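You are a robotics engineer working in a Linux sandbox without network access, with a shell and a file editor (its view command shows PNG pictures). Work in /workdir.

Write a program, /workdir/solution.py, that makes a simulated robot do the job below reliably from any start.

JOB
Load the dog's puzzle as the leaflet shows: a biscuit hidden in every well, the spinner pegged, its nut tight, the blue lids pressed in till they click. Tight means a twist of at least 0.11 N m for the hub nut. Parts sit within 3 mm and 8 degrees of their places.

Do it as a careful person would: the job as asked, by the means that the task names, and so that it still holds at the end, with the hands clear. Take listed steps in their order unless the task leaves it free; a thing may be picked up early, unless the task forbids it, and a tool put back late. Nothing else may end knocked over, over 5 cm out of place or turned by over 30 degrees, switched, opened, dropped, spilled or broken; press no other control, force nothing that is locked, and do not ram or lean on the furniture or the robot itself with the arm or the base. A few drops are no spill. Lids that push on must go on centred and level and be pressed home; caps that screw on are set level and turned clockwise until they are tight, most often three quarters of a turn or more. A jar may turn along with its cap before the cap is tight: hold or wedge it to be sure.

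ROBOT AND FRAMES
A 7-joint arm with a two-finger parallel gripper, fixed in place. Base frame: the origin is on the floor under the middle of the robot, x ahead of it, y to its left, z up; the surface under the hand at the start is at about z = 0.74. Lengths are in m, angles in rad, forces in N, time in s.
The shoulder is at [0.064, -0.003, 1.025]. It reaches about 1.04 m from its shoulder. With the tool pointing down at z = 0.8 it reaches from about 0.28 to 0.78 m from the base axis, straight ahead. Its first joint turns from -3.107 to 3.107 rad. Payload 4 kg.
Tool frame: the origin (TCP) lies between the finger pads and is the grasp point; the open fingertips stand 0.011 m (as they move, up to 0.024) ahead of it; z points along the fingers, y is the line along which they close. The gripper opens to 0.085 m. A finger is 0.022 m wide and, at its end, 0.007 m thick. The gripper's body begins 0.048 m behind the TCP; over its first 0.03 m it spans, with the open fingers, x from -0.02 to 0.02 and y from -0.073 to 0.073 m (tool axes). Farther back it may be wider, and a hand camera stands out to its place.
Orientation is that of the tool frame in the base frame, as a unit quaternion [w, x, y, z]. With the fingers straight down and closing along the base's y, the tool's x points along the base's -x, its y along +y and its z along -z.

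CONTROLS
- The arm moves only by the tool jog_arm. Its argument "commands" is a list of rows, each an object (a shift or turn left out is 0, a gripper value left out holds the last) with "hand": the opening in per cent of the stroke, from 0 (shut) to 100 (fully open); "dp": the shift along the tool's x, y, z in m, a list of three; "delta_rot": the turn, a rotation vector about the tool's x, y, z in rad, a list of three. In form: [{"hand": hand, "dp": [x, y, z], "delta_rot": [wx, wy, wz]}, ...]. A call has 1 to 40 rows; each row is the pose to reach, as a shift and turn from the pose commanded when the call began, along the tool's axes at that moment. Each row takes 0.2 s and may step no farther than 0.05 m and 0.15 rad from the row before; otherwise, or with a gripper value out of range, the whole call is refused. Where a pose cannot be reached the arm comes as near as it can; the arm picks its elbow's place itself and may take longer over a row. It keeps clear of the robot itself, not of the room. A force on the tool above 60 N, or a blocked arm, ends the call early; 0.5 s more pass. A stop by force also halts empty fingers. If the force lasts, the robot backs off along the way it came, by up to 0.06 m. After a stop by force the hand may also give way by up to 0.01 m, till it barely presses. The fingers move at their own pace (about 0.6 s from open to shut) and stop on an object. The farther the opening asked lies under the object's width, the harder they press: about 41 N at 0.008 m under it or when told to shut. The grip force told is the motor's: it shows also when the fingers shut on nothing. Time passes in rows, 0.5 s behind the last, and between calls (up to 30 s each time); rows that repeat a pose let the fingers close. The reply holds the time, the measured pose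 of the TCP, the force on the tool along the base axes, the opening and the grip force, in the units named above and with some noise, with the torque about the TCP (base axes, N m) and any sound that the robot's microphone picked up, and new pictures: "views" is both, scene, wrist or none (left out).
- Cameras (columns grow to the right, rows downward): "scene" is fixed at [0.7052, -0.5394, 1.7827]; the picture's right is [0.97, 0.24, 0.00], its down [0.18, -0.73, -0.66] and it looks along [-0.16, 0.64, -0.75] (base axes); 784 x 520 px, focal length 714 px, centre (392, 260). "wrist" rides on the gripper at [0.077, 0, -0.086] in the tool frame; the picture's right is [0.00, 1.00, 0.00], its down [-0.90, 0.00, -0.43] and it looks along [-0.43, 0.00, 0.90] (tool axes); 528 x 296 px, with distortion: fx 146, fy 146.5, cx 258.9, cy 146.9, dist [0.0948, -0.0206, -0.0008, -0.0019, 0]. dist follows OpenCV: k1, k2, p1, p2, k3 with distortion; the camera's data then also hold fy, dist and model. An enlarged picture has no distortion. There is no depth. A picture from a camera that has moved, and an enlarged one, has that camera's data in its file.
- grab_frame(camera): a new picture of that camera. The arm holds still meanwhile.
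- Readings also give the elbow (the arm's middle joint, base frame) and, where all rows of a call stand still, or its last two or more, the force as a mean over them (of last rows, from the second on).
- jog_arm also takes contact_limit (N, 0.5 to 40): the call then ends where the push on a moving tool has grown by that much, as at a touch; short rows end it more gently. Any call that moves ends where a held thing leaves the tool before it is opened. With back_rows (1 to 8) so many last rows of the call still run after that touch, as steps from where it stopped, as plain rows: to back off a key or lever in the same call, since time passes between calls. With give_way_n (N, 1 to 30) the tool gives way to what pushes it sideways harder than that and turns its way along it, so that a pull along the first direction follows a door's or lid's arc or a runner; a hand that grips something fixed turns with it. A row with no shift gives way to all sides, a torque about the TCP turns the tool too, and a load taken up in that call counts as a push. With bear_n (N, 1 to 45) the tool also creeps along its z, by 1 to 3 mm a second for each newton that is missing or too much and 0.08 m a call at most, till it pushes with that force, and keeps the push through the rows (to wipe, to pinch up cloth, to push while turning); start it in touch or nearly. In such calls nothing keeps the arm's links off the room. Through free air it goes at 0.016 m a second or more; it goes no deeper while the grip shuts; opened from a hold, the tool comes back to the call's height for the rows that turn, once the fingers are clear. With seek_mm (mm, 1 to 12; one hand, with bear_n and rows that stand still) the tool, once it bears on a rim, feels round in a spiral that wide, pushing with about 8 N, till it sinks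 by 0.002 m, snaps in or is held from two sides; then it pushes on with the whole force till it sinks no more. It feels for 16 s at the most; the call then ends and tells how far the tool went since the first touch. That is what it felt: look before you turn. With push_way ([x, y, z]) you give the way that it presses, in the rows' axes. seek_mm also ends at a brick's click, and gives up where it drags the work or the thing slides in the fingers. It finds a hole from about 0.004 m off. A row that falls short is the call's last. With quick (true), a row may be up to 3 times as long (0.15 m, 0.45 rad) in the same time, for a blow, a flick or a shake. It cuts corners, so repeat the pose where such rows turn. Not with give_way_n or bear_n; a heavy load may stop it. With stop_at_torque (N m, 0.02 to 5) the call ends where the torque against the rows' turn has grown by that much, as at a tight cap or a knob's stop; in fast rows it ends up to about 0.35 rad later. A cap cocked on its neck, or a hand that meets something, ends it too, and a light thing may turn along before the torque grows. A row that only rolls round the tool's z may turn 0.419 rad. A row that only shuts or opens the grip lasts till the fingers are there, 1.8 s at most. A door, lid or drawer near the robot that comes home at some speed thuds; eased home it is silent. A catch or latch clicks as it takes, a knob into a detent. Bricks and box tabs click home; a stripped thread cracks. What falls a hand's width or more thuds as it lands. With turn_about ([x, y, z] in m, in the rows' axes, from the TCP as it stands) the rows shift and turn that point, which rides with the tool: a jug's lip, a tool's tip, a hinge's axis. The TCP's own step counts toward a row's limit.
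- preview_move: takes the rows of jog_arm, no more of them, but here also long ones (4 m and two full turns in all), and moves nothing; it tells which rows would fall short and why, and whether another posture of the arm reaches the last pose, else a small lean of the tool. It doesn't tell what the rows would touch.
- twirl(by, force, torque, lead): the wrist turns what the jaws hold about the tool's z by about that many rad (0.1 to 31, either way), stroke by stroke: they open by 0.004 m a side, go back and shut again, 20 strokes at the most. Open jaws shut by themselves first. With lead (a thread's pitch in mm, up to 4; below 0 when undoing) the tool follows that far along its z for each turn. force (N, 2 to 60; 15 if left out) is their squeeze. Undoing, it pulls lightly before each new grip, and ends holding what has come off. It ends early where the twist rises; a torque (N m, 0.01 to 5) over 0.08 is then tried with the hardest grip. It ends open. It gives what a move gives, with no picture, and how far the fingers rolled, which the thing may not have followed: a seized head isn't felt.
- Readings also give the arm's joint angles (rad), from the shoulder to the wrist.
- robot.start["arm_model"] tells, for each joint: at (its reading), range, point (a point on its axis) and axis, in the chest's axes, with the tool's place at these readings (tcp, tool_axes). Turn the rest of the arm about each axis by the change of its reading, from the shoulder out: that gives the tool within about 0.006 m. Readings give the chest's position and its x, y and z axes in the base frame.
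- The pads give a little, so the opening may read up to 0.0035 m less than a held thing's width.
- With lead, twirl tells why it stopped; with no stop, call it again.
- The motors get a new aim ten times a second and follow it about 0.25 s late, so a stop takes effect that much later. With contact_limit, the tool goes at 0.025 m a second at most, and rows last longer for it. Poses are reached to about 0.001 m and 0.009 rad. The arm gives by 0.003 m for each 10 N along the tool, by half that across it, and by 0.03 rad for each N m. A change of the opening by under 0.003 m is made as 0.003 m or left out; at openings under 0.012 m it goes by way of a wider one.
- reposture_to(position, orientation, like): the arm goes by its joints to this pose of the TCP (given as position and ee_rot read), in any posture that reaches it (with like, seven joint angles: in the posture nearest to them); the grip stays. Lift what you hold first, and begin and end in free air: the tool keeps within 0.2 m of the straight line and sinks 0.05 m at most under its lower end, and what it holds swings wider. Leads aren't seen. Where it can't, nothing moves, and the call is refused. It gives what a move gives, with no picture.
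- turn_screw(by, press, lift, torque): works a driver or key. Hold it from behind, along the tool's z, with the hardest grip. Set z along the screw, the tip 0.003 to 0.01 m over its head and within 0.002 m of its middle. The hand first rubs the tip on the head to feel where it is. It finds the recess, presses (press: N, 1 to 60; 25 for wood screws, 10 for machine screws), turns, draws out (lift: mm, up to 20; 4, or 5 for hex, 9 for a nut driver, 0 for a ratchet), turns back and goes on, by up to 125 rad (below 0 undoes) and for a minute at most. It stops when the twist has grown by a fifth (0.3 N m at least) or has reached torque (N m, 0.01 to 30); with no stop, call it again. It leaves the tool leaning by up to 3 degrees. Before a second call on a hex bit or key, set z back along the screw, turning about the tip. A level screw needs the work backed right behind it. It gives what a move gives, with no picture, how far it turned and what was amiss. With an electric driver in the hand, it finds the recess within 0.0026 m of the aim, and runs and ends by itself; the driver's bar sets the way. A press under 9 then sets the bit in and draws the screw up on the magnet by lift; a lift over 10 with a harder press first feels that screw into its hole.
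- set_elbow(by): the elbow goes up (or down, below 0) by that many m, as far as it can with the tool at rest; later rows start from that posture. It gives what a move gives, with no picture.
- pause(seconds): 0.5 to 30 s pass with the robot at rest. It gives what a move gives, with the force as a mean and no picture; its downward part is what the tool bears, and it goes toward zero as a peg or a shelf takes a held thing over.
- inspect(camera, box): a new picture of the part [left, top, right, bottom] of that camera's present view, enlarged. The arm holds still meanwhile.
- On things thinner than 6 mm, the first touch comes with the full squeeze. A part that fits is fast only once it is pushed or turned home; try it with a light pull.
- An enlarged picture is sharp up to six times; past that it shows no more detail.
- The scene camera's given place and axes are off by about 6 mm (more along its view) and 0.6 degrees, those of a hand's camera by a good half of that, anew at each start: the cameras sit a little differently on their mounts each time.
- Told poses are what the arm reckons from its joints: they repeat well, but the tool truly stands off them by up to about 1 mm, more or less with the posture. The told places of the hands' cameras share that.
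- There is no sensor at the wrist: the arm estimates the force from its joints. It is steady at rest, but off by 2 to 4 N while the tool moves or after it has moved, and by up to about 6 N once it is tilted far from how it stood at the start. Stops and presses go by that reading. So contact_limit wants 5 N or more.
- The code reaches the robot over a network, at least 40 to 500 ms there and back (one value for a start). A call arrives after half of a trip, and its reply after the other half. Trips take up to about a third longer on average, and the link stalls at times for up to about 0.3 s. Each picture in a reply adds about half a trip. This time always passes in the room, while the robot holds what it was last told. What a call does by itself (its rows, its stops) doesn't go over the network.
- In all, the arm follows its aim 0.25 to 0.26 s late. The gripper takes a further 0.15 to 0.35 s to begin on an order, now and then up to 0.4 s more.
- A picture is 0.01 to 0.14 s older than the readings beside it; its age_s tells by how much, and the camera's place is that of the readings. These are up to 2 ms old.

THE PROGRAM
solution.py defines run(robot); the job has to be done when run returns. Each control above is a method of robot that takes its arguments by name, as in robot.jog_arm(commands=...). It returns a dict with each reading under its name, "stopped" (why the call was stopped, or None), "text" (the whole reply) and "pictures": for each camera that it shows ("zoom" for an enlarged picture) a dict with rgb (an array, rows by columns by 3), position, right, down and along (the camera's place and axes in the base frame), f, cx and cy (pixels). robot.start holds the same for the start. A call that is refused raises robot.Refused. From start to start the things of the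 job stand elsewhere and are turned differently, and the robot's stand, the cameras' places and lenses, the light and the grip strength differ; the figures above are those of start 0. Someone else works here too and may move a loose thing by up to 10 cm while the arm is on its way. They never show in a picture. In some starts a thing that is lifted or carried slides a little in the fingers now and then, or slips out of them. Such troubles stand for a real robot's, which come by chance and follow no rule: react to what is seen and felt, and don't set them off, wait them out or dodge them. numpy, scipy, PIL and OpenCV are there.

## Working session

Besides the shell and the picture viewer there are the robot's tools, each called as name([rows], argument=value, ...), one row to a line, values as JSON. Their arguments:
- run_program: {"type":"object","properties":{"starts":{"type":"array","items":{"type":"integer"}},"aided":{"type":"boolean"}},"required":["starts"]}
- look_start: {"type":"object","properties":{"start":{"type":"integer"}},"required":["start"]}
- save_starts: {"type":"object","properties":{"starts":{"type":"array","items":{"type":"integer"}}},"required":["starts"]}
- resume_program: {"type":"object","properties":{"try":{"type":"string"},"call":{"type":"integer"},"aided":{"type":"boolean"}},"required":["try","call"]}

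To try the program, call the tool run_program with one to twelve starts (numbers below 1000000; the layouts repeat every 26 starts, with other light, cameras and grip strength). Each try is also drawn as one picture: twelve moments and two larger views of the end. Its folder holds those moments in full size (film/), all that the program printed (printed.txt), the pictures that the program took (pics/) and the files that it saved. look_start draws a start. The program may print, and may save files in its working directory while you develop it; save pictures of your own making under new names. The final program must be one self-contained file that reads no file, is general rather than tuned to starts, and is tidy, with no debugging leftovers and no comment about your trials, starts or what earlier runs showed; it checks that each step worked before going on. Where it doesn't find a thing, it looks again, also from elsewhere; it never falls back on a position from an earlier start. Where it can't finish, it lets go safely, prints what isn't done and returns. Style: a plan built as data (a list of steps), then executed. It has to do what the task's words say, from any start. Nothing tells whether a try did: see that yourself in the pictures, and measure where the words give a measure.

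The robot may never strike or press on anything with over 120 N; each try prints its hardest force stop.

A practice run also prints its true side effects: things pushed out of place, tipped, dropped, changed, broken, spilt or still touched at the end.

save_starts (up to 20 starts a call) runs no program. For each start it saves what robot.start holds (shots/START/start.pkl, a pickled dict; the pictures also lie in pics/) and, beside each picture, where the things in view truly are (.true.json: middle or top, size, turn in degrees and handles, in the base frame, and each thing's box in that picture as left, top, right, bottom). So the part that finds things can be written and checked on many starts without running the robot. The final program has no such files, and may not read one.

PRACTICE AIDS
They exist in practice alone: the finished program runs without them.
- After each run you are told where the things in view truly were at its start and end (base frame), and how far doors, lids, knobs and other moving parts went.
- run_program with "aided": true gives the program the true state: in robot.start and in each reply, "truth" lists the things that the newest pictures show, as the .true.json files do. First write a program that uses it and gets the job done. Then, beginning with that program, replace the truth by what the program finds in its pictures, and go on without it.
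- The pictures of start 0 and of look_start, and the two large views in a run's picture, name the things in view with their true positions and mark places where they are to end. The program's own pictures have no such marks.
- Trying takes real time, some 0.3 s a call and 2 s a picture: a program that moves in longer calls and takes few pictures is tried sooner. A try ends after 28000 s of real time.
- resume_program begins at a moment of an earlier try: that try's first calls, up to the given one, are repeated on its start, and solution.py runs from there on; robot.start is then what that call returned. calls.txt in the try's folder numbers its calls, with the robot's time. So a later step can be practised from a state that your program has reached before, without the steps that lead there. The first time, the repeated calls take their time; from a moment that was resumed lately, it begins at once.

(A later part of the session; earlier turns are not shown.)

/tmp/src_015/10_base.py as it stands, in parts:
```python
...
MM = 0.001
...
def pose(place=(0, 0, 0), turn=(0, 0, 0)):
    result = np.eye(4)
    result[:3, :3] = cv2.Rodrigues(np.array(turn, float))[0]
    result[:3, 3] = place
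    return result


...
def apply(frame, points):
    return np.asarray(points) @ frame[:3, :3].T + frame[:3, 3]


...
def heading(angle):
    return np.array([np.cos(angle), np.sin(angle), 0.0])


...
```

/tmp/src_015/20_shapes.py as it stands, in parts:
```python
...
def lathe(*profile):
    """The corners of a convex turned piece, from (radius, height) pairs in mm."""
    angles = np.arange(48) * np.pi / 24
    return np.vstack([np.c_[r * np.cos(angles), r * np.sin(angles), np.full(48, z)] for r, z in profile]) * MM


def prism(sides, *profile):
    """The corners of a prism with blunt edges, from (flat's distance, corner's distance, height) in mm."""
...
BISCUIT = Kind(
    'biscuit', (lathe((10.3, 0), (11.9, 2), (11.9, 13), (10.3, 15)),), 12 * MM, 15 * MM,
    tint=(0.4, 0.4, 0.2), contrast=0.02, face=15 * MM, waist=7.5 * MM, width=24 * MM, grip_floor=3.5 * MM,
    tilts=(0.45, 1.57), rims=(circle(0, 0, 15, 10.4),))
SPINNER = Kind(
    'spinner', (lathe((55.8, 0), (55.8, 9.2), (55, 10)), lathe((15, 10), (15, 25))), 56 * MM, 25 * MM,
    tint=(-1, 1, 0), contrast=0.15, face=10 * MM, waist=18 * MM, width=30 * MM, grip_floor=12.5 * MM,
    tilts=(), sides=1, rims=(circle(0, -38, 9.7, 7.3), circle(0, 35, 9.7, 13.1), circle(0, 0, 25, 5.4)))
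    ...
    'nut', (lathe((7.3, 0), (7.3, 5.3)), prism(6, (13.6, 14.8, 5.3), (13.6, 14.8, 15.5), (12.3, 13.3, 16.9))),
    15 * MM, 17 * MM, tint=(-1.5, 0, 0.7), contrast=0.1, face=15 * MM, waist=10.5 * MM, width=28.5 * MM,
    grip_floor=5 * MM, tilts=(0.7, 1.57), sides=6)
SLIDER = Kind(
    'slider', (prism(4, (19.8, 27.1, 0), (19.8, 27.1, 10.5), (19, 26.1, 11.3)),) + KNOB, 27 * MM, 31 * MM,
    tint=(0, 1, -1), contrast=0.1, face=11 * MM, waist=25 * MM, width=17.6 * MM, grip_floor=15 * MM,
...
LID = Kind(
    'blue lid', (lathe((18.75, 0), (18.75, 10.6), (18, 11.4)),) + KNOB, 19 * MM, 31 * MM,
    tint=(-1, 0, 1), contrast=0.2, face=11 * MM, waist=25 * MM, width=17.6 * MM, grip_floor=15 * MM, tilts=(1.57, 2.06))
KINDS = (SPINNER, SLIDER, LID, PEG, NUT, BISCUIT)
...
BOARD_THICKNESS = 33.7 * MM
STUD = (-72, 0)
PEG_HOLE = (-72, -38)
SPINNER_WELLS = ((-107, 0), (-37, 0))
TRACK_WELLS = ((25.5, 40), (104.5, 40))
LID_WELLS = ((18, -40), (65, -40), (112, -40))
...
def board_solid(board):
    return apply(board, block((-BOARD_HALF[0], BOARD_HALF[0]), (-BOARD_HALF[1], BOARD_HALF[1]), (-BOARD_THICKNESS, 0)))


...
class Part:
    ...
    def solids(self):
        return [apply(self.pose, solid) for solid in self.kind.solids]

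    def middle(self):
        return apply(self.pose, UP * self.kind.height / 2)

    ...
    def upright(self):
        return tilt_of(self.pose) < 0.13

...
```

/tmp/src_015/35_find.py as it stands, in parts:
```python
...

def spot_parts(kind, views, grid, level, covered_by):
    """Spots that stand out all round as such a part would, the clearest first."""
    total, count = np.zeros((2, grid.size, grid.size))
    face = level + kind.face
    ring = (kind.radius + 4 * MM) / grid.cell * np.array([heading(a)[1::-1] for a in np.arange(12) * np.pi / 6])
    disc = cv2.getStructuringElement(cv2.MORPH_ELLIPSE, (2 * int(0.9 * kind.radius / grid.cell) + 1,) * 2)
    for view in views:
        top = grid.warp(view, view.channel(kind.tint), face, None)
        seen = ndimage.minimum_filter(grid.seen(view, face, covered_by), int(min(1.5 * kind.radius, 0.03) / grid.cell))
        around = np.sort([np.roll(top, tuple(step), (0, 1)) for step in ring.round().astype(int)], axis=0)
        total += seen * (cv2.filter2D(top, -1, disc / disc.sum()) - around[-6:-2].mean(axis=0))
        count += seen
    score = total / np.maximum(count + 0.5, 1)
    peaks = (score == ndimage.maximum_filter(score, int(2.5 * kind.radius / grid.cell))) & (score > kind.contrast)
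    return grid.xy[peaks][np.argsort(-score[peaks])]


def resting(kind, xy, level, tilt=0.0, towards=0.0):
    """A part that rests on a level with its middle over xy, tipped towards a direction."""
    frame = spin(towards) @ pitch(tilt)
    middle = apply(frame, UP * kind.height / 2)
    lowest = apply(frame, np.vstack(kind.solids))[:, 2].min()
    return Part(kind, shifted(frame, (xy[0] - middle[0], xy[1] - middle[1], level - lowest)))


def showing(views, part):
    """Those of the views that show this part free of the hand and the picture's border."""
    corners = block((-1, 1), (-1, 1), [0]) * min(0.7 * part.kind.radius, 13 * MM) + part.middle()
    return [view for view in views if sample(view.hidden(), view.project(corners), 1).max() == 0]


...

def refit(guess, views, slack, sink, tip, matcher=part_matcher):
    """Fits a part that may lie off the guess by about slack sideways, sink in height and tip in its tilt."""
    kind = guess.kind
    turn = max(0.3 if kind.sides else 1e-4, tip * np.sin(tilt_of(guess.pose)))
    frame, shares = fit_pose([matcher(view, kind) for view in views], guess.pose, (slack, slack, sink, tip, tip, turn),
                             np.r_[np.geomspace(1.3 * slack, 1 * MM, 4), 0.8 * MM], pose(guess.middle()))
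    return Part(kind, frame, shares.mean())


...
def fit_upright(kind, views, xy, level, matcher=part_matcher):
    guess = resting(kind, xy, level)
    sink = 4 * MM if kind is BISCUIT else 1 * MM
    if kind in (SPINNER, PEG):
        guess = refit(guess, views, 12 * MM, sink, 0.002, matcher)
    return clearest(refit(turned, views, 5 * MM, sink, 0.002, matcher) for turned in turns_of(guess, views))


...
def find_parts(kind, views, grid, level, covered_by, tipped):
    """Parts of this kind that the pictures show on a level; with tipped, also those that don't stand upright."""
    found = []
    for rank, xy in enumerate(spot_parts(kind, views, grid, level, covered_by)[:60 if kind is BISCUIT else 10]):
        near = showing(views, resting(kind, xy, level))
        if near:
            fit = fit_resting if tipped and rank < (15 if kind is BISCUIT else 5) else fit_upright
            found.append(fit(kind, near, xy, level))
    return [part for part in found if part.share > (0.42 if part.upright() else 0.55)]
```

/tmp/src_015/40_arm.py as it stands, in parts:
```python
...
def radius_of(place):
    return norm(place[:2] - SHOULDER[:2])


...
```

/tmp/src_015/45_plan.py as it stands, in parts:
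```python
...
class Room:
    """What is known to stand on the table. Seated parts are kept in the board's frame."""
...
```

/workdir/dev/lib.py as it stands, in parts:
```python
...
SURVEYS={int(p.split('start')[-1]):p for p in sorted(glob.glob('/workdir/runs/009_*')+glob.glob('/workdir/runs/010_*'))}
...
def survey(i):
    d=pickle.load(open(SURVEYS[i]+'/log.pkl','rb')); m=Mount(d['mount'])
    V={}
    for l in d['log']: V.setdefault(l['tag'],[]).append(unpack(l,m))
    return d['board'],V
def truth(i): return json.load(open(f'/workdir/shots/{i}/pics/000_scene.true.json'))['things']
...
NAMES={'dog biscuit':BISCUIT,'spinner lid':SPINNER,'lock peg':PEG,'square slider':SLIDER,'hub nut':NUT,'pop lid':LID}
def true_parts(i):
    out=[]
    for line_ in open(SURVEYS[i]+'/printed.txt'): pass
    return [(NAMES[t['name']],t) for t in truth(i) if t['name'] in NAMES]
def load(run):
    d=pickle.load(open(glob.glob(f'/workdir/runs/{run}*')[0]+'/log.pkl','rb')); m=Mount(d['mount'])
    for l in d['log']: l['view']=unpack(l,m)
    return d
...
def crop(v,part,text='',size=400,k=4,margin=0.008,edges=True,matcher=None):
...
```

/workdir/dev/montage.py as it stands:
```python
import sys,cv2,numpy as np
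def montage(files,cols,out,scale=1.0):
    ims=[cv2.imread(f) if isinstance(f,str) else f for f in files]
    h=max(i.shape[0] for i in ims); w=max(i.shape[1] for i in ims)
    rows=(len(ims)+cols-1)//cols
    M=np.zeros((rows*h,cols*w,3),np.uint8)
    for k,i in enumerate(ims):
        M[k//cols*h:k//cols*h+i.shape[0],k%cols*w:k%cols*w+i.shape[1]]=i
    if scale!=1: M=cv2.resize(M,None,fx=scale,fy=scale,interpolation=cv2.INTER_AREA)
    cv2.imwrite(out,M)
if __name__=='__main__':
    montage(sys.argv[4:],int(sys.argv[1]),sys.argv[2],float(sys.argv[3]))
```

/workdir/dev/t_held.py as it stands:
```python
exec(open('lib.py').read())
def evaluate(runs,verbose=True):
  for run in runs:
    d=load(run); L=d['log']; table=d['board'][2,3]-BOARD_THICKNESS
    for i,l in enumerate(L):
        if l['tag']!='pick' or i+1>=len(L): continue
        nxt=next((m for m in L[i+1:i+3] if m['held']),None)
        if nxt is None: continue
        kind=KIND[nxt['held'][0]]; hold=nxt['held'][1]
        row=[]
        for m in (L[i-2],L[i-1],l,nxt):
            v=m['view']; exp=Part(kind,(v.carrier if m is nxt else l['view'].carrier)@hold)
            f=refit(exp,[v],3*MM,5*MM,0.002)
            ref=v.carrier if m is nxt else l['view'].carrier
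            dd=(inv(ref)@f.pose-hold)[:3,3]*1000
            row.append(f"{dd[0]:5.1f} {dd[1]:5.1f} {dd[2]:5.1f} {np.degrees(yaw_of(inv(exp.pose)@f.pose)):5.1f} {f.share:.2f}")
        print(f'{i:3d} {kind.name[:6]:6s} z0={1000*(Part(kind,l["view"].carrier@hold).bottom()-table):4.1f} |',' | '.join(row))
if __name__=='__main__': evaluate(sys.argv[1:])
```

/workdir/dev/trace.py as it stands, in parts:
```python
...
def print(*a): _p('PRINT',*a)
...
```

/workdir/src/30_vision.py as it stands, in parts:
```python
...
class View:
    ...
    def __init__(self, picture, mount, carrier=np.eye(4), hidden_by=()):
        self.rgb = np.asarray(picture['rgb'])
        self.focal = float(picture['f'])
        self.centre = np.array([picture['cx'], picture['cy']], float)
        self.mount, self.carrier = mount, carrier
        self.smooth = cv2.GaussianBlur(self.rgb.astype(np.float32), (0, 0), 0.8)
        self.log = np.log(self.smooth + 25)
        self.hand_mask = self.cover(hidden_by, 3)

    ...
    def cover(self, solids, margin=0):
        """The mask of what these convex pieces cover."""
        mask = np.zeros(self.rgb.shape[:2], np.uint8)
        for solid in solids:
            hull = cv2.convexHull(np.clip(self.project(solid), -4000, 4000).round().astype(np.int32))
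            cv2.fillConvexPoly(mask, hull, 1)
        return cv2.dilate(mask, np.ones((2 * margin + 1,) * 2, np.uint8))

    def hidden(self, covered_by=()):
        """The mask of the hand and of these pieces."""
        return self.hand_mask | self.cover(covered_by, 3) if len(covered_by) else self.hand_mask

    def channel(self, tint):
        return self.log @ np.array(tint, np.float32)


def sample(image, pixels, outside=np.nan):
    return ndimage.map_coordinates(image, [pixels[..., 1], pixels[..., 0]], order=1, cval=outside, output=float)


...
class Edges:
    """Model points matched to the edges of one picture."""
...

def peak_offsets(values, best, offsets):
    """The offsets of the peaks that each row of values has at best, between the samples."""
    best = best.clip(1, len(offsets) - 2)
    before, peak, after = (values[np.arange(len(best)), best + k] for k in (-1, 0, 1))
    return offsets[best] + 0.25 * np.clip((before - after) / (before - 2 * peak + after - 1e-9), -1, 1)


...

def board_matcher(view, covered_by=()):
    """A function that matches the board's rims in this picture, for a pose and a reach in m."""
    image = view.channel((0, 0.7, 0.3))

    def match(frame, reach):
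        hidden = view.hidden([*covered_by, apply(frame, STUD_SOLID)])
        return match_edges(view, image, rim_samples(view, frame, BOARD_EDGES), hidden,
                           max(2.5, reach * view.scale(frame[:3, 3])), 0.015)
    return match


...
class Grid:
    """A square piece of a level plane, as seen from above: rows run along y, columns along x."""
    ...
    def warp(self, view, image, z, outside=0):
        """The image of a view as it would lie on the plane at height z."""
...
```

```bash
cd /workdir/dev && cat > t_reach.py <<'E'
exec(open('lib.py').read())
for i in range(26):
    T=truth(i); b=next(t for t in T if 'board' in t['name'])
    st=pickle.load(open(f'/workdir/shots/{i}/start.pkl','rb'))
    B=pose([*b['centre'][:2],0.774],(0,0,np.radians(b['yaw'])))
    r=lambda s: radius_of(apply(B,np.array([*s,0])*MM))
    far=sorted([(round(radius_of(np.array(t['centre'])),2),t['name'].split()[-1]) for t in T if t['name'] in NAMES])[::-1]
    print(i,'stud %.3f'%r(STUD),'peg %.3f'%r(PEG_HOLE),'lids %.3f'%max(map(r,LID_WELLS)),'track %.3f'%max(map(r,TRACK_WELLS)),'sp %.3f'%max(map(r,SPINNER_WELLS)),'chest z',st['chest position'][2],[f for f in far if f[0]>0.7],len(far))
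E
python t_reach.py
```

```text
0 stud 0.639 peg 0.675 lids 0.657 track 0.577 sp 0.650 chest z 1.0247 [(np.float64(0.78), 'lid'), (np.float64(0.71), 'biscuit')] 15
1 stud 0.621 peg 0.588 lids 0.547 track 0.619 sp 0.638 chest z 1.0249 [(np.float64(0.86), 'biscuit'), (np.float64(0.83), 'biscuit'), (np.float64(0.74), 'biscuit')] 15
2 stud 0.615 peg 0.579 lids 0.653 track 0.719 sp 0.625 chest z 1.025 [(np.float64(0.83), 'lid')] 15
3 stud 0.708 peg 0.671 lids 0.717 track 0.789 sp 0.714 chest z 1.0247 [(np.float64(0.85), 'lid'), (np.float64(0.83), 'biscuit'), (np.float64(0.82), 'biscuit')] 15
4 stud 0.595 peg 0.557 lids 0.610 track 0.680 sp 0.601 chest z 1.0247 [(np.float64(0.77), 'lid'), (np.float64(0.72), 'biscuit'), (np.float64(0.71), 'biscuit')] 15
5 stud 0.562 peg 0.524 lids 0.538 track 0.614 sp 0.566 chest z 1.0249 [(np.float64(0.8), 'lid'), (np.float64(0.76), 'biscuit'), (np.float64(0.72), 'nut')] 15
6 stud 0.642 peg 0.604 lids 0.655 track 0.725 sp 0.647 chest z 1.0247 [(np.float64(0.78), 'lid'), (np.float64(0.76), 'biscuit')] 15
7 stud 0.610 peg 0.572 lids 0.573 track 0.651 sp 0.615 chest z 1.0249 [(np.float64(0.78), 'biscuit'), (np.float64(0.75), 'lid'), (np.float64(0.75), 'biscuit')] 15
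8 stud 0.537 peg 0.499 lids 0.527 track 0.601 sp 0.539 chest z 1.0248 [] 15
9 stud 0.660 peg 0.623 lids 0.602 track 0.680 sp 0.670 chest z 1.0249 [(np.float64(0.86), 'biscuit'), (np.float64(0.81), 'biscuit'), (np.float64(0.79), 'biscuit'), (np.float64(0.77), 'biscuit')] 15
10 stud 0.506 peg 0.468 lids 0.525 track 0.594 sp 0.511 chest z 1.0249 [(np.float64(0.74), 'lid')] 15
11 stud 0.594 peg 0.560 lids 0.661 track 0.719 sp 0.610 chest z 1.0246 [(np.float64(0.79), 'lid')] 15
12 stud 0.691 peg 0.653 lids 0.659 track 0.737 sp 0.695 chest z 1.0248 [(np.float64(0.82), 'lid'), (np.float64(0.77), 'biscuit')] 15
13 stud 0.549 peg 0.511 lids 0.559 track 0.630 sp 0.553 chest z 1.0247 [(np.float64(0.72), 'lid')] 15
14 stud 0.627 peg 0.589 lids 0.633 track 0.705 sp 0.632 chest z 1.0248 [(np.float64(0.75), 'biscuit'), (np.float64(0.72), 'lid')] 15
15 stud 0.577 peg 0.539 lids 0.554 track 0.630 sp 0.580 chest z 1.0249 [] 15
16 stud 0.585 peg 0.622 lids 0.610 track 0.529 sp 0.594 chest z 1.0247 [] 15
17 stud 0.588 peg 0.550 lids 0.573 track 0.648 sp 0.590 chest z 1.0249 [(np.float64(0.72), 'lid')] 15
18 stud 0.639 peg 0.674 lids 0.644 track 0.566 sp 0.655 chest z 1.0249 [] 15
19 stud 0.673 peg 0.635 lids 0.662 track 0.737 sp 0.674 chest z 1.0251 [(np.float64(0.85), 'lid'), (np.float64(0.81), 'biscuit'), (np.float64(0.78), 'peg'), (np.float64(0.71), 'biscuit')] 15
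20 stud 0.599 peg 0.561 lids 0.615 track 0.685 sp 0.605 chest z 1.0248 [(np.float64(0.77), 'lid'), (np.float64(0.71), 'biscuit')] 15
21 stud 0.579 peg 0.541 lids 0.560 track 0.635 sp 0.582 chest z 1.0249 [(np.float64(0.78), 'biscuit'), (np.float64(0.74), 'slider')] 15
22 stud 0.586 peg 0.549 lids 0.619 track 0.685 sp 0.595 chest z 1.0247 [(np.float64(0.75), 'lid'), (np.float64(0.71), 'slider')] 15
23 stud 0.651 peg 0.613 lids 0.650 track 0.724 sp 0.655 chest z 1.0248 [(np.float64(0.78), 'lid'), (np.float64(0.78), 'biscuit')] 15
24 stud 0.614 peg 0.576 lids 0.615 track 0.688 sp 0.617 chest z 1.0248 [] 15
25 stud 0.663 peg 0.626 lids 0.606 track 0.685 sp 0.673 chest z 1.0247 [(np.float64(0.91), 'biscuit'), (np.float64(0.83), 'biscuit'), (np.float64(0.78), 'biscuit'), (np.float64(0.76), 'lid'), (np.float64(0.71), 'biscuit')] 15
```

```bash
cd /workdir && python - <<'E'
p='src/30_vision.py'; s=open(p).read()
old=s[s.index("def peak_offsets("):s.index("def board_matcher(")]
new='''def sharpen(view, pixels, across):
    """How far across from these pixels the colour changes fastest: that is where an edge lies, on any ground."""
    offsets = np.arange(-5, 6) / 2
    line = pixels[:, None] + offsets[None, :, None] * across[:, None]
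    beside = across[:, None, ::-1] * (1, -1)
    colours = [sample(plane, line - beside, 0) + sample(plane, line + beside, 0) for plane in view.planes]
    change = norm(np.gradient(colours, axis=2), axis=0)
    best = (change * np.exp(-(offsets / 3) ** 2)).argmax(axis=1).clip(1, len(offsets) - 2)
    before, peak, after = (change[np.arange(len(best)), best + k] for k in (-1, 0, 1))
    return offsets[best] + 0.25 * np.clip((before - after) / (before - 2 * peak + after - 1e-9), -1, 1)


def match_edges(view, image, samples, hidden, reach, least, signed=True):
    """Looks across each sample, reach pixels either way, for the steepest rise of the image."""
    points, pixels, across = samples
    offsets = np.arange(-2 * np.ceil(reach), 2 * np.ceil(reach) + 1) / 2
    line = pixels[:, None] + offsets[None, :, None] * across[:, None]
    visible = sample(hidden, pixels, 1) == 0
    left, right = (sample(image, line + side * across[:, None, ::-1] * (1, -1)) for side in (-1, 1))
    slope = np.gradient(left + right, axis=1)
    slope = np.nan_to_num(slope if signed else abs(slope)) * (sample(hidden, line, 1) == 0)
    peaks = slope > least + 0.75 * abs(left - right)
    peaks[:, 1:-1] &= (slope[:, 1:-1] >= slope[:, :-2]) & (slope[:, 1:-1] > slope[:, 2:])
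    peaks[:, [0, -1]] = False
    offset = offsets[np.argmax(peaks * slope * (1 - 0.5 * (offsets / offsets[-1]) ** 2), axis=1)]
    offset = offset + sharpen(view, pixels + offset[:, None] * across, across)
    good = visible & peaks.any(axis=1)
    return Edges(view, points[good], across[good], ((pixels * across).sum(1) + offset)[good], int(visible.sum()))


'''
s=s.replace(old,new)
s=s.replace("""        self.smooth = cv2.GaussianBlur(self.rgb.astype(np.float32), (0, 0), 0.8)
        self.log = np.log(self.smooth + 25)
""","""        smooth = cv2.GaussianBlur(self.rgb.astype(np.float32), (0, 0), 0.8)
        self.planes, self.log = cv2.split(smooth), np.log(smooth + 25)
""")
open(p,'w').write(s)
p='src/20_shapes.py'; s=open(p).read()
s=s.replace("prism(4, (19.8, 27.1, 0), (19.8, 27.1, 10.5), (19, 26.1, 11.3))","prism(4, (19.7, 27, 0), (19.7, 27, 10.5), (18.9, 26, 11.3))")
s=s.replace("lathe((55.8, 0), (55.8, 9.2), (55, 10))","lathe((55, 0), (55.8, 0.8), (55.8, 9.2), (55, 10))")
s=s.replace("width=28.5 * MM","width=30 * MM")
open(p,'w').write(s)
E
cd dev && cat > t_find.py <<'E'
exec(open('lib.py').read())
def chroma(part,views):
    px=np.vstack([v.log[cv2.erode(v.cover(part.solids()),np.ones((3,3),np.uint8))&(1-v.hidden())>0] for v in views])
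    return np.median(px[:,0]-px[:,1]),np.median(px[:,1]-px[:,2]),np.median(px.mean(1))
out={}
for i in map(int,sys.argv[1:]):
    board,V=survey(i); table=board[2,3]-BOARD_THICKNESS
    tiles=V['tile'][:12]
    room=Room(board); grid=Grid(board[:3,3],0.56,2*MM); tp=true_parts(i); t0=time.time()
    for kind in KINDS:
        found=find_parts(kind,tiles,grid,table,[board_solid(board)],False)
        for p in found:
            dmin=min(norm(np.array(t['centre'][:2])-p.middle()[:2]) for k,t in tp if k is kind)
            out.setdefault((kind.name,dmin<0.008),[]).append((i,p.share,*chroma(p,showing(tiles,p) or tiles)))
        for k,t in tp:
            if k is kind and not any(norm(np.array(t['centre'][:2])-p.middle()[:2])<0.008 for p in found): print('missed',i,kind.name,t['centre'],t['tilt'])
    print(i,round(time.time()-t0),'s')
pickle.dump(out,open(f'/tmp/find_{sys.argv[1]}.pkl','wb'))
E
python - <<'E'
exec(open('lib.py').read())
print({k:len(v) for k,v in survey(4)[1].items()})
E
```

```text
{'wide': 3, 'tile': 12, 'cal': 6}
```

```bash
cd /workdir/dev && export OMP_NUM_THREADS=1 OPENBLAS_NUM_THREADS=1 && (python t_find.py 0 4 5 7 8 10 > /tmp/a.txt & python t_find.py 11 19 21 23 25 > /tmp/b.txt; wait); cat /tmp/a.txt /tmp/b.txt; cat > t_find2.py <<'E'
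import pickle,numpy as np
np.set_printoptions(precision=2,suppress=True,linewidth=200)
o={}
for f in ('/tmp/find_0.pkl','/tmp/find_11.pkl'):
    for k,v in pickle.load(open(f,'rb')).items(): o.setdefault(k,[]).extend(v)
for k in sorted(o):
    a=np.array(o[k])
    if k[1]: print(k,len(a),'min',a.min(0)[1:],'med',np.median(a,0)[1:],'max',a.max(0)[1:])
    else: print(k,len(a),' '.join(str(r) for r in a[np.argsort(-a[:,1])][:8]))
E
python t_find2.py
```

```text
missed 0 biscuit [0.174, 0.429, 0.747] 0
missed 0 biscuit [0.42, 0.345, 0.747] 0
0 6 s
missed 4 biscuit [0.202, 0.416, 0.747] 0
4 6 s
5 6 s
missed 7 biscuit [0.426, 0.349, 0.747] 0
7 6 s
8 5 s
missed 10 biscuit [0.36, 0.391, 0.752] 90
10 5 s
missed 11 biscuit [0.43, -0.218, 0.747] 0
11 6 s
missed 19 blue lid [0.241, 0.425, 0.755] 0
missed 19 biscuit [0.488, 0.275, 0.747] 0
19 6 s
missed 21 biscuit [0.507, -0.043, 0.747] 0
21 6 s
23 6 s
25 6 s
('biscuit', np.False_) 2 [ 8.    0.49 -0.19 -0.23  4.98] [8.   0.45 0.17 0.16 4.89]
('biscuit', np.True_) 69 min [0.42 0.24 0.41 4.57] med [0.67 0.34 0.46 4.91] max [0.84 0.45 0.53 5.18]
('blue lid', np.False_) 15 [25.    0.57  0.02  0.07  5.47] [19.    0.52  0.02  0.07  5.39] [ 4.    0.51 -0.01  0.1   5.28] [10.    0.51  0.04  0.1   5.32] [11.    0.51 -0.    0.08  5.27] [ 8.    0.5  -0.    0.08  5.34] [ 4.    0.5  -0.01  0.09  5.25] [ 8.    0.49 -0.01  0.08  5.31]
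('blue lid', np.True_) 32 min [ 0.57 -0.22 -0.3   4.55] med [ 0.71 -0.12 -0.21  4.94] max [ 0.98 -0.04 -0.13  5.2 ]
('nut', np.False_) 3 [25.    0.53 -0.33  0.15  4.67] [23.    0.5  -0.33  0.16  4.82] [10.    0.42 -0.31  0.19  4.41]
('nut', np.True_) 11 min [0.77 0.07 0.05 4.07] med [0.96 0.09 0.07 4.63] max [1.   0.13 0.11 4.93]
('peg', np.False_) 8 [21.    0.56  0.31  0.45  4.59] [ 5.    0.49 -0.02  0.13  4.4 ] [7.   0.49 0.02 0.17 4.49] [21.    0.46 -0.01  0.15  4.4 ] [19.    0.44  0.01  0.2   4.42] [25.    0.44  0.05  0.17  4.58] [10.    0.43  0.02  0.2   4.42] [11.    0.43  0.01  0.14  4.34]
('peg', np.True_) 11 min [0.7  0.39 0.08 4.38] med [0.91 0.66 0.16 4.88] max [1.   0.82 0.26 5.25]
('slider', np.True_) 22 min [0.54 0.09 0.38 4.84] med [0.76 0.14 0.63 5.2 ] max [0.88 0.24 0.69 5.41]
('spinner', np.True_) 11 min [ 0.53 -0.58  0.07  4.84] med [ 0.8  -0.54  0.09  4.94] max [ 0.83 -0.35  0.12  5.21]
```

```bash
cd /workdir/dev && python - <<'E'
exec(open('lib.py').read())
ims=[]
for i,c,kind in ((0,(0.174,0.429),BISCUIT),(0,(0.42,0.345),BISCUIT),(4,(0.202,0.416),BISCUIT),(7,(0.426,0.349),BISCUIT),(11,(0.43,-0.218),BISCUIT),(19,(0.488,0.275),BISCUIT),(21,(0.507,-0.043),BISCUIT),(19,(0.241,0.425),LID)):
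    board,V=survey(i); table=board[2,3]-BOARD_THICKNESS; tiles=V['tile']
    p=resting(kind,c,table); near=showing(tiles,p)
    grid=Grid(board[:3,3],0.56,2*MM); sp=spot_parts(kind,tiles,grid,table,[board_solid(board)])
    dd=norm(sp-np.array(c),axis=1)
    f=fit_upright(kind,near,np.array(c),table) if near else p
    print(i,c,len(near),'rank',dd.argmin(),round(dd.min()*1000),'share',round(f.share,2), apply(inv(board),[*c,0])[:2])
    for v in near[:2]: ims.append(crop(v,f,f'{i} {f.share:.2f}',260,margin=0.02))
montage(ims,6,'/workdir/tmp/m.png',1.0)
E
```

```text
0 (0.174, 0.429) 0 rank 90 34 share 1.0 [0.3092 0.2106]
0 (0.42, 0.345) 2 rank 82 27 share 0.72 [0.0671 0.1159]
4 (0.202, 0.416) 0 rank 81 77 share 1.0 [-0.3528 -0.198 ]
7 (0.426, 0.349) 0 rank 50 8 share 1.0 [-0.284  -0.1977]
11 (0.43, -0.218) 0 rank 77 51 share 1.0 [-0.4033 -0.1166]
19 (0.488, 0.275) 4 rank 116 72 share 0.71 [-0.0043 -0.1725]
21 (0.507, -0.043) 4 rank 71 2 share 0.71 [-0.0295 -0.1304]
19 (0.241, 0.425) 0 rank 0 3 share 1.0 [-0.2788 -0.2628]
```

View /workdir/tmp/m.png

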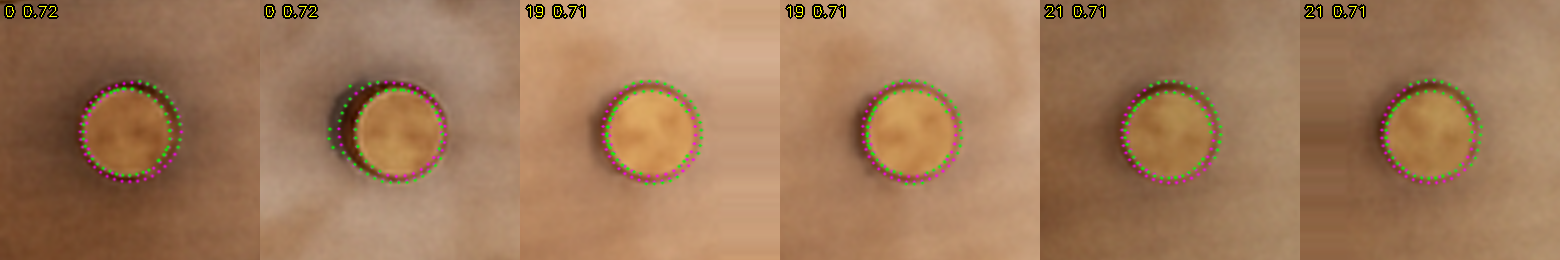

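```bash
cd /workdir/dev && cat > t_spot2.py <<'E'
exec(open('lib.py').read())
def spot(kind, views, grid, level, covered_by, tint, rr, dr, sl):
    total, count = np.zeros((2, grid.size, grid.size))
    face = level + kind.face
    ring = rr*MM / grid.cell * np.array([heading(a)[1::-1] for a in np.arange(12) * np.pi / 6])
    disc = cv2.getStructuringElement(cv2.MORPH_ELLIPSE, (2 * int(dr*MM / grid.cell) + 1,) * 2)
    for view in views:
        top = grid.warp(view, view.channel(tint), face, None)
        seen = ndimage.minimum_filter(grid.seen(view, face, covered_by), int(min(1.5 * kind.radius, 0.03) / grid.cell))
        around = np.sort([np.roll(top, tuple(step), (0, 1)) for step in ring.round().astype(int)], axis=0)
        total += seen * (cv2.filter2D(top, -1, disc / disc.sum()) - around[sl].mean(axis=0))
        count += seen
    score = total / np.maximum(count + 0.5, 1)
    peaks = (score == ndimage.maximum_filter(score, int(2.5 * kind.radius / grid.cell))) & (score > 0.005)
    return grid.xy[peaks][np.argsort(-score[peaks])]
D={i:survey(i) for i in SURVEYS}
opts=[((0.4,0.4,0.2),16,10.8,slice(-6,-2)),((0.4,0.4,0.2),13,9,slice(-6,-2)),((1,0.5,-1),16,10.8,slice(-6,-2)),((1,0.5,-1),14,9,slice(-6,-2)),((1,0.8,-1),14,9,slice(-6,-2)),((0.5,1,-1),14,9,slice(-6,-2)),((1,0.5,-1),14,9,slice(-4,None))]
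for o in opts[int(sys.argv[1])::2]:
    ranks=[]
    for i,(board,V) in D.items():
        table=board[2,3]-BOARD_THICKNESS; tiles=V['tile']; grid=Grid(board[:3,3],0.56,2*MM)
        sp=spot(BISCUIT,tiles,grid,table,[board_solid(board)],*o)
        for k,t in true_parts(i):
            if k is BISCUIT and showing(tiles,resting(k,t['centre'][:2],table)):
                dd=norm(sp-np.array(t['centre'][:2]),axis=1); ranks.append(dd.argmin() if dd.min()<0.007 else 999)
    print(o,sorted(ranks)[-14:])
E
export OMP_NUM_THREADS=1; (python t_spot2.py 0 & python t_spot2.py 1; wait) | sed 's/np.int64//g'
```

```text
((0.4, 0.4, 0.2), 13, 9, slice(-6, -2, None)) [(14), (14), (14), (14), (14), (15), (15), (16), (17), (17), (18), (18), (33), 999]
((1, 0.5, -1), 14, 9, slice(-6, -2, None)) [(21), (22), (22), (23), (26), (26), (28), (31), (33), (39), (40), (43), (44), 999]
((0.5, 1, -1), 14, 9, slice(-6, -2, None)) [(10), (11), (11), (11), (12), (14), (15), (15), (17), (18), (18), (19), (22), (26)]
((0.4, 0.4, 0.2), 16, 10.8, slice(-6, -2, None)) [(21), (22), (25), (27), (28), (28), (29), (30), (33), (39), (54), (71), (236), 999]
((1, 0.5, -1), 16, 10.8, slice(-6, -2, None)) [(18), (20), (21), (21), (23), (23), (23), (25), (25), (25), (28), (29), (30), (34)]
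((1, 0.8, -1), 14, 9, slice(-6, -2, None)) [(9), (9), (9), (9), (10), (11), (11), (12), (12), (13), (13), (13), (18), (20)]
((1, 0.5, -1), 14, 9, slice(-4, None, None)) [(13), (13), (14), (14), (14), (15), (15), (16), (17), (19), (20), (20), (21), (25)]
```

```bash
cd /workdir && python - <<'E'
p='src/35_find.py'; s=open(p).read()
s=s.replace("(kind.radius + 4 * MM) / grid.cell","(1.1 * kind.radius + 1 * MM) / grid.cell").replace("int(0.9 * kind.radius / grid.cell)","int(0.8 * kind.radius / grid.cell)")
open(p,'w').write(s)
p='src/20_shapes.py'; s=open(p).read()
s=s.replace("tint=(0.4, 0.4, 0.2), contrast=0.02","tint=(1, 0.8, -1), contrast=0.02")
open(p,'w').write(s)
E
cd dev; export OMP_NUM_THREADS=1 OPENBLAS_NUM_THREADS=1 && (python t_find.py 0 4 5 7 8 10 > /tmp/a.txt & python t_find.py 11 19 21 23 25 > /tmp/b.txt; wait); cat /tmp/a.txt /tmp/b.txt | grep missed; python t_find2.py | cut -c1-200; python t_held.py 015 | grep bisc
```

```text
missed 0 peg [0.49, 0.253, 0.761] 0
missed 0 biscuit [0.174, 0.429, 0.747] 0
missed 0 biscuit [0.379, 0.635, 0.753] 0
missed 4 biscuit [0.202, 0.416, 0.747] 0
missed 7 biscuit [0.426, 0.349, 0.747] 0
missed 7 biscuit [0.612, 0.305, 0.753] 0
missed 8 peg [0.5, 0.092, 0.761] 0
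missed 10 biscuit [0.36, 0.391, 0.752] 90
missed 11 biscuit [0.311, -0.373, 0.747] 0
missed 11 biscuit [0.43, -0.218, 0.747] 0
missed 11 biscuit [0.527, -0.361, 0.752] 39
missed 19 blue lid [0.241, 0.425, 0.755] 0
missed 19 peg [0.825, 0.157, 0.761] 0
missed 19 biscuit [0.314, 0.561, 0.753] 0
missed 21 biscuit [0.652, 0.222, 0.753] 0
missed 23 biscuit [0.413, 0.584, 0.753] 0
missed 25 peg [0.477, 0.215, 0.761] 0
('biscuit', np.False_) 3 [11.    0.45  0.23  0.28  4.9 ] [0.   0.44 0.2  0.26 4.94] [25.    0.42  0.24  0.25  4.98]
('biscuit', np.True_) 65 min [0.44 0.24 0.41 4.57] med [0.55 0.34 0.46 4.9 ] max [0.73 0.45 0.53 5.18]
('blue lid', np.True_) 32 min [ 0.57 -0.22 -0.3   4.55] med [ 0.71 -0.12 -0.21  4.94] max [ 0.98 -0.04 -0.13  5.2 ]
('nut', np.False_) 4 [25.    0.53 -0.33  0.15  4.67] [ 0.    0.51 -0.18 -0.27  5.02] [23.    0.47 -0.34  0.16  4.82] [10.    0.46 -0.31  0.19  4.41]
('nut', np.True_) 11 min [0.77 0.07 0.05 4.07] med [0.96 0.09 0.07 4.63] max [1.   0.13 0.11 4.93]
('peg', np.False_) 2 [ 5.    0.49 -0.02  0.13  4.4 ] [7.   0.49 0.02 0.17 4.49]
('peg', np.True_) 7 min [0.82 0.39 0.08 4.38] med [0.9  0.68 0.19 4.88] max [1.   0.79 0.26 5.25]
('slider', np.True_) 22 min [0.54 0.1  0.38 4.84] med [0.76 0.14 0.63 5.2 ] max [0.88 0.24 0.7  5.41]
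('spinner', np.True_) 11 min [ 0.58 -0.58  0.07  4.84] med [ 0.8  -0.54  0.09  4.94] max [ 0.83 -0.35  0.12  5.21]
 23 biscui z0=-0.1 |  -0.0  -0.3  -0.6   0.0 0.73 |  -0.3  -0.2   0.4   0.0 0.72 |   0.3   0.0  -0.5  -0.0 0.94 |   0.1   0.1  -0.3  -0.0 0.99
 29 biscui z0=-0.1 |  -0.4  -0.2   0.9  -0.0 0.80 |   0.1  -0.4  -0.1   0.0 0.75 |   0.1  -0.0  -0.2   0.0 0.87 |   0.1   0.1  -0.2   0.0 0.91
 58 biscui z0= 0.2 |  -0.2  -0.1  -0.3  -0.0 0.73 |  -0.1  -0.3  -0.1   0.0 0.77 |   0.1  -0.0  -0.2   0.0 0.93 |  -0.4   0.0   0.3   0.0 0.94
 64 biscui z0= 6.0 |  -0.1  -0.5  -0.2   0.0 0.86 |   0.3  -0.8  -0.3   0.0 0.87 |   0.2  -0.0  -0.3   0.0 0.86 |  -0.6   0.0   0.7   0.0 0.95
106 biscui z0=-0.2 |   0.2  -0.2  -0.5   0.0 0.75 |  -0.0  -0.3   0.0  -0.0 0.80 |   0.2  -0.0  -0.3   0.0 0.91 |  -0.1   0.0   0.1   0.0 0.93
112 biscui z0=-0.1 |   0.3  -0.1  -0.3  -0.0 0.87 |   0.4  -0.3  -0.4   0.0 0.80 |  -5.0  -0.2   5.8  -0.0 0.53 |  -0.1   0.1   0.1  -0.0 0.91
118 biscui z0= 1.2 |  -0.6  -0.3   0.7  -0.0 0.66 |  -5.6   1.0   5.4   0.0 0.60 |  -2.1   0.1   2.5   0.0 0.65 |  -0.7   0.0   0.8  -0.0 0.94
```

```bash
cd /workdir && python - <<'E'
p='src/35_find.py'; s=open(p).read()
s=s.replace("    ring = (1.1 * kind.radius + 1 * MM) / grid.cell","    tint, margin = (BAKED, 2 * MM) if kind is BISCUIT else (kind.tint, 4 * MM)\n    ring = (kind.radius + margin) / grid.cell")
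s=s.replace("top = grid.warp(view, view.channel(kind.tint), face, None)","top = grid.warp(view, view.channel(tint), face, None)")
s=s.replace("def spot_parts(","BAKED = (1, 0.8, -1)     # the tint that tells a biscuit's top from wood\n\n\ndef spot_parts(")
s=s.replace("[:60 if kind is BISCUIT else 10]","[:40 if kind is BISCUIT else 12]")
s=s.replace('''def refit(guess''','''def has_colour(part, views):
    """Whether the pictures show the colour of its kind where the part is taken to be."""
    logs = np.vstack([view.log[view.cover(part.solids()) > view.hidden()] for view in views])
    return len(logs) > 0 and norm(np.median(-np.diff(logs), axis=0) - part.kind.colour) < 0.3


def refit(guess''')
s=s.replace('''            found.append(fit(kind, near, xy, level))
    return [part for part in found if part.share > (0.42 if part.upright() else 0.55)]
''','''            found.append(fit(kind, near, xy, level))
    return [part for part in found if part.share > (0.42 if part.upright() else 0.55)]
''')
open(p,'w').write(s)
p='src/20_shapes.py'; s=open(p).read()
s=s.replace("tint=(1, 0.8, -1), contrast=0.02","tint=(0.4, 0.4, 0.2), contrast=0.02")
open(p,'w').write(s)
E
sed -n '/^@dataclass(frozen=True, eq=False)/,/^KINDS/p' src/20_shapes.py | head -5 >/dev/null; cd dev; export OMP_NUM_THREADS=1 OPENBLAS_NUM_THREADS=1 && (python t_find.py 0 4 5 7 8 10 > /tmp/a.txt & python t_find.py 11 19 21 23 25 > /tmp/b.txt; wait); cat /tmp/a.txt /tmp/b.txt | grep missed; python t_find2.py | cut -c1-200
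```

```text
missed 0 biscuit [0.174, 0.429, 0.747] 0
missed 4 biscuit [0.202, 0.416, 0.747] 0
missed 7 biscuit [0.426, 0.349, 0.747] 0
missed 7 biscuit [0.612, 0.305, 0.753] 0
missed 10 biscuit [0.36, 0.391, 0.752] 90
missed 11 biscuit [0.43, -0.218, 0.747] 0
missed 19 blue lid [0.241, 0.425, 0.755] 0
('biscuit', np.False_) 6 [11.    0.49  0.1   0.28  4.59] [21.    0.48 -0.09  0.13  4.93] [11.    0.45  0.22  0.28  4.9 ] [0.   0.45 0.2  0.26 4.94] [0.   0.43 0.21 0.28 4.94] [25.    0.43  0.24  0.25 
('biscuit', np.True_) 71 min [0.43 0.24 0.41 4.57] med [0.67 0.34 0.46 4.89] max [0.84 0.45 0.53 5.18]
('blue lid', np.False_) 15 [25.    0.57  0.02  0.07  5.47] [19.    0.52  0.02  0.07  5.39] [ 4.    0.51 -0.01  0.1   5.28] [10.    0.51  0.04  0.1   5.32] [11.    0.51 -0.    0.08  5.27] [ 8.    0.5  
('blue lid', np.True_) 32 min [ 0.57 -0.22 -0.3   4.55] med [ 0.71 -0.12 -0.21  4.94] max [ 0.98 -0.04 -0.13  5.2 ]
('nut', np.False_) 6 [ 5.    0.54 -0.11  0.09  5.08] [25.    0.53 -0.33  0.15  4.67] [11.    0.53 -0.18 -0.25  4.95] [ 8.    0.5  -0.13 -0.18  4.87] [23.    0.5  -0.33  0.16  4.82] [10.    0.42 -0.31 
('nut', np.True_) 11 min [0.77 0.07 0.05 4.07] med [0.96 0.09 0.07 4.63] max [1.   0.13 0.11 4.93]
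('peg', np.False_) 10 [23.    0.57  0.33  0.48  5.06] [21.    0.56  0.31  0.45  4.59] [ 5.    0.49 -0.02  0.13  4.4 ] [7.   0.49 0.02 0.17 4.49] [0.   0.46 0.32 0.44 4.75] [21.    0.46 -0.01  0.15  4.
('peg', np.True_) 11 min [0.7  0.39 0.08 4.38] med [0.91 0.66 0.16 4.88] max [1.   0.82 0.26 5.25]
('slider', np.True_) 22 min [0.54 0.09 0.38 4.84] med [0.76 0.14 0.63 5.21] max [0.88 0.24 0.69 5.41]
('spinner', np.True_) 11 min [ 0.66 -0.58  0.07  4.84] med [ 0.8  -0.54  0.09  4.94] max [ 0.83 -0.35  0.12  5.21]
```

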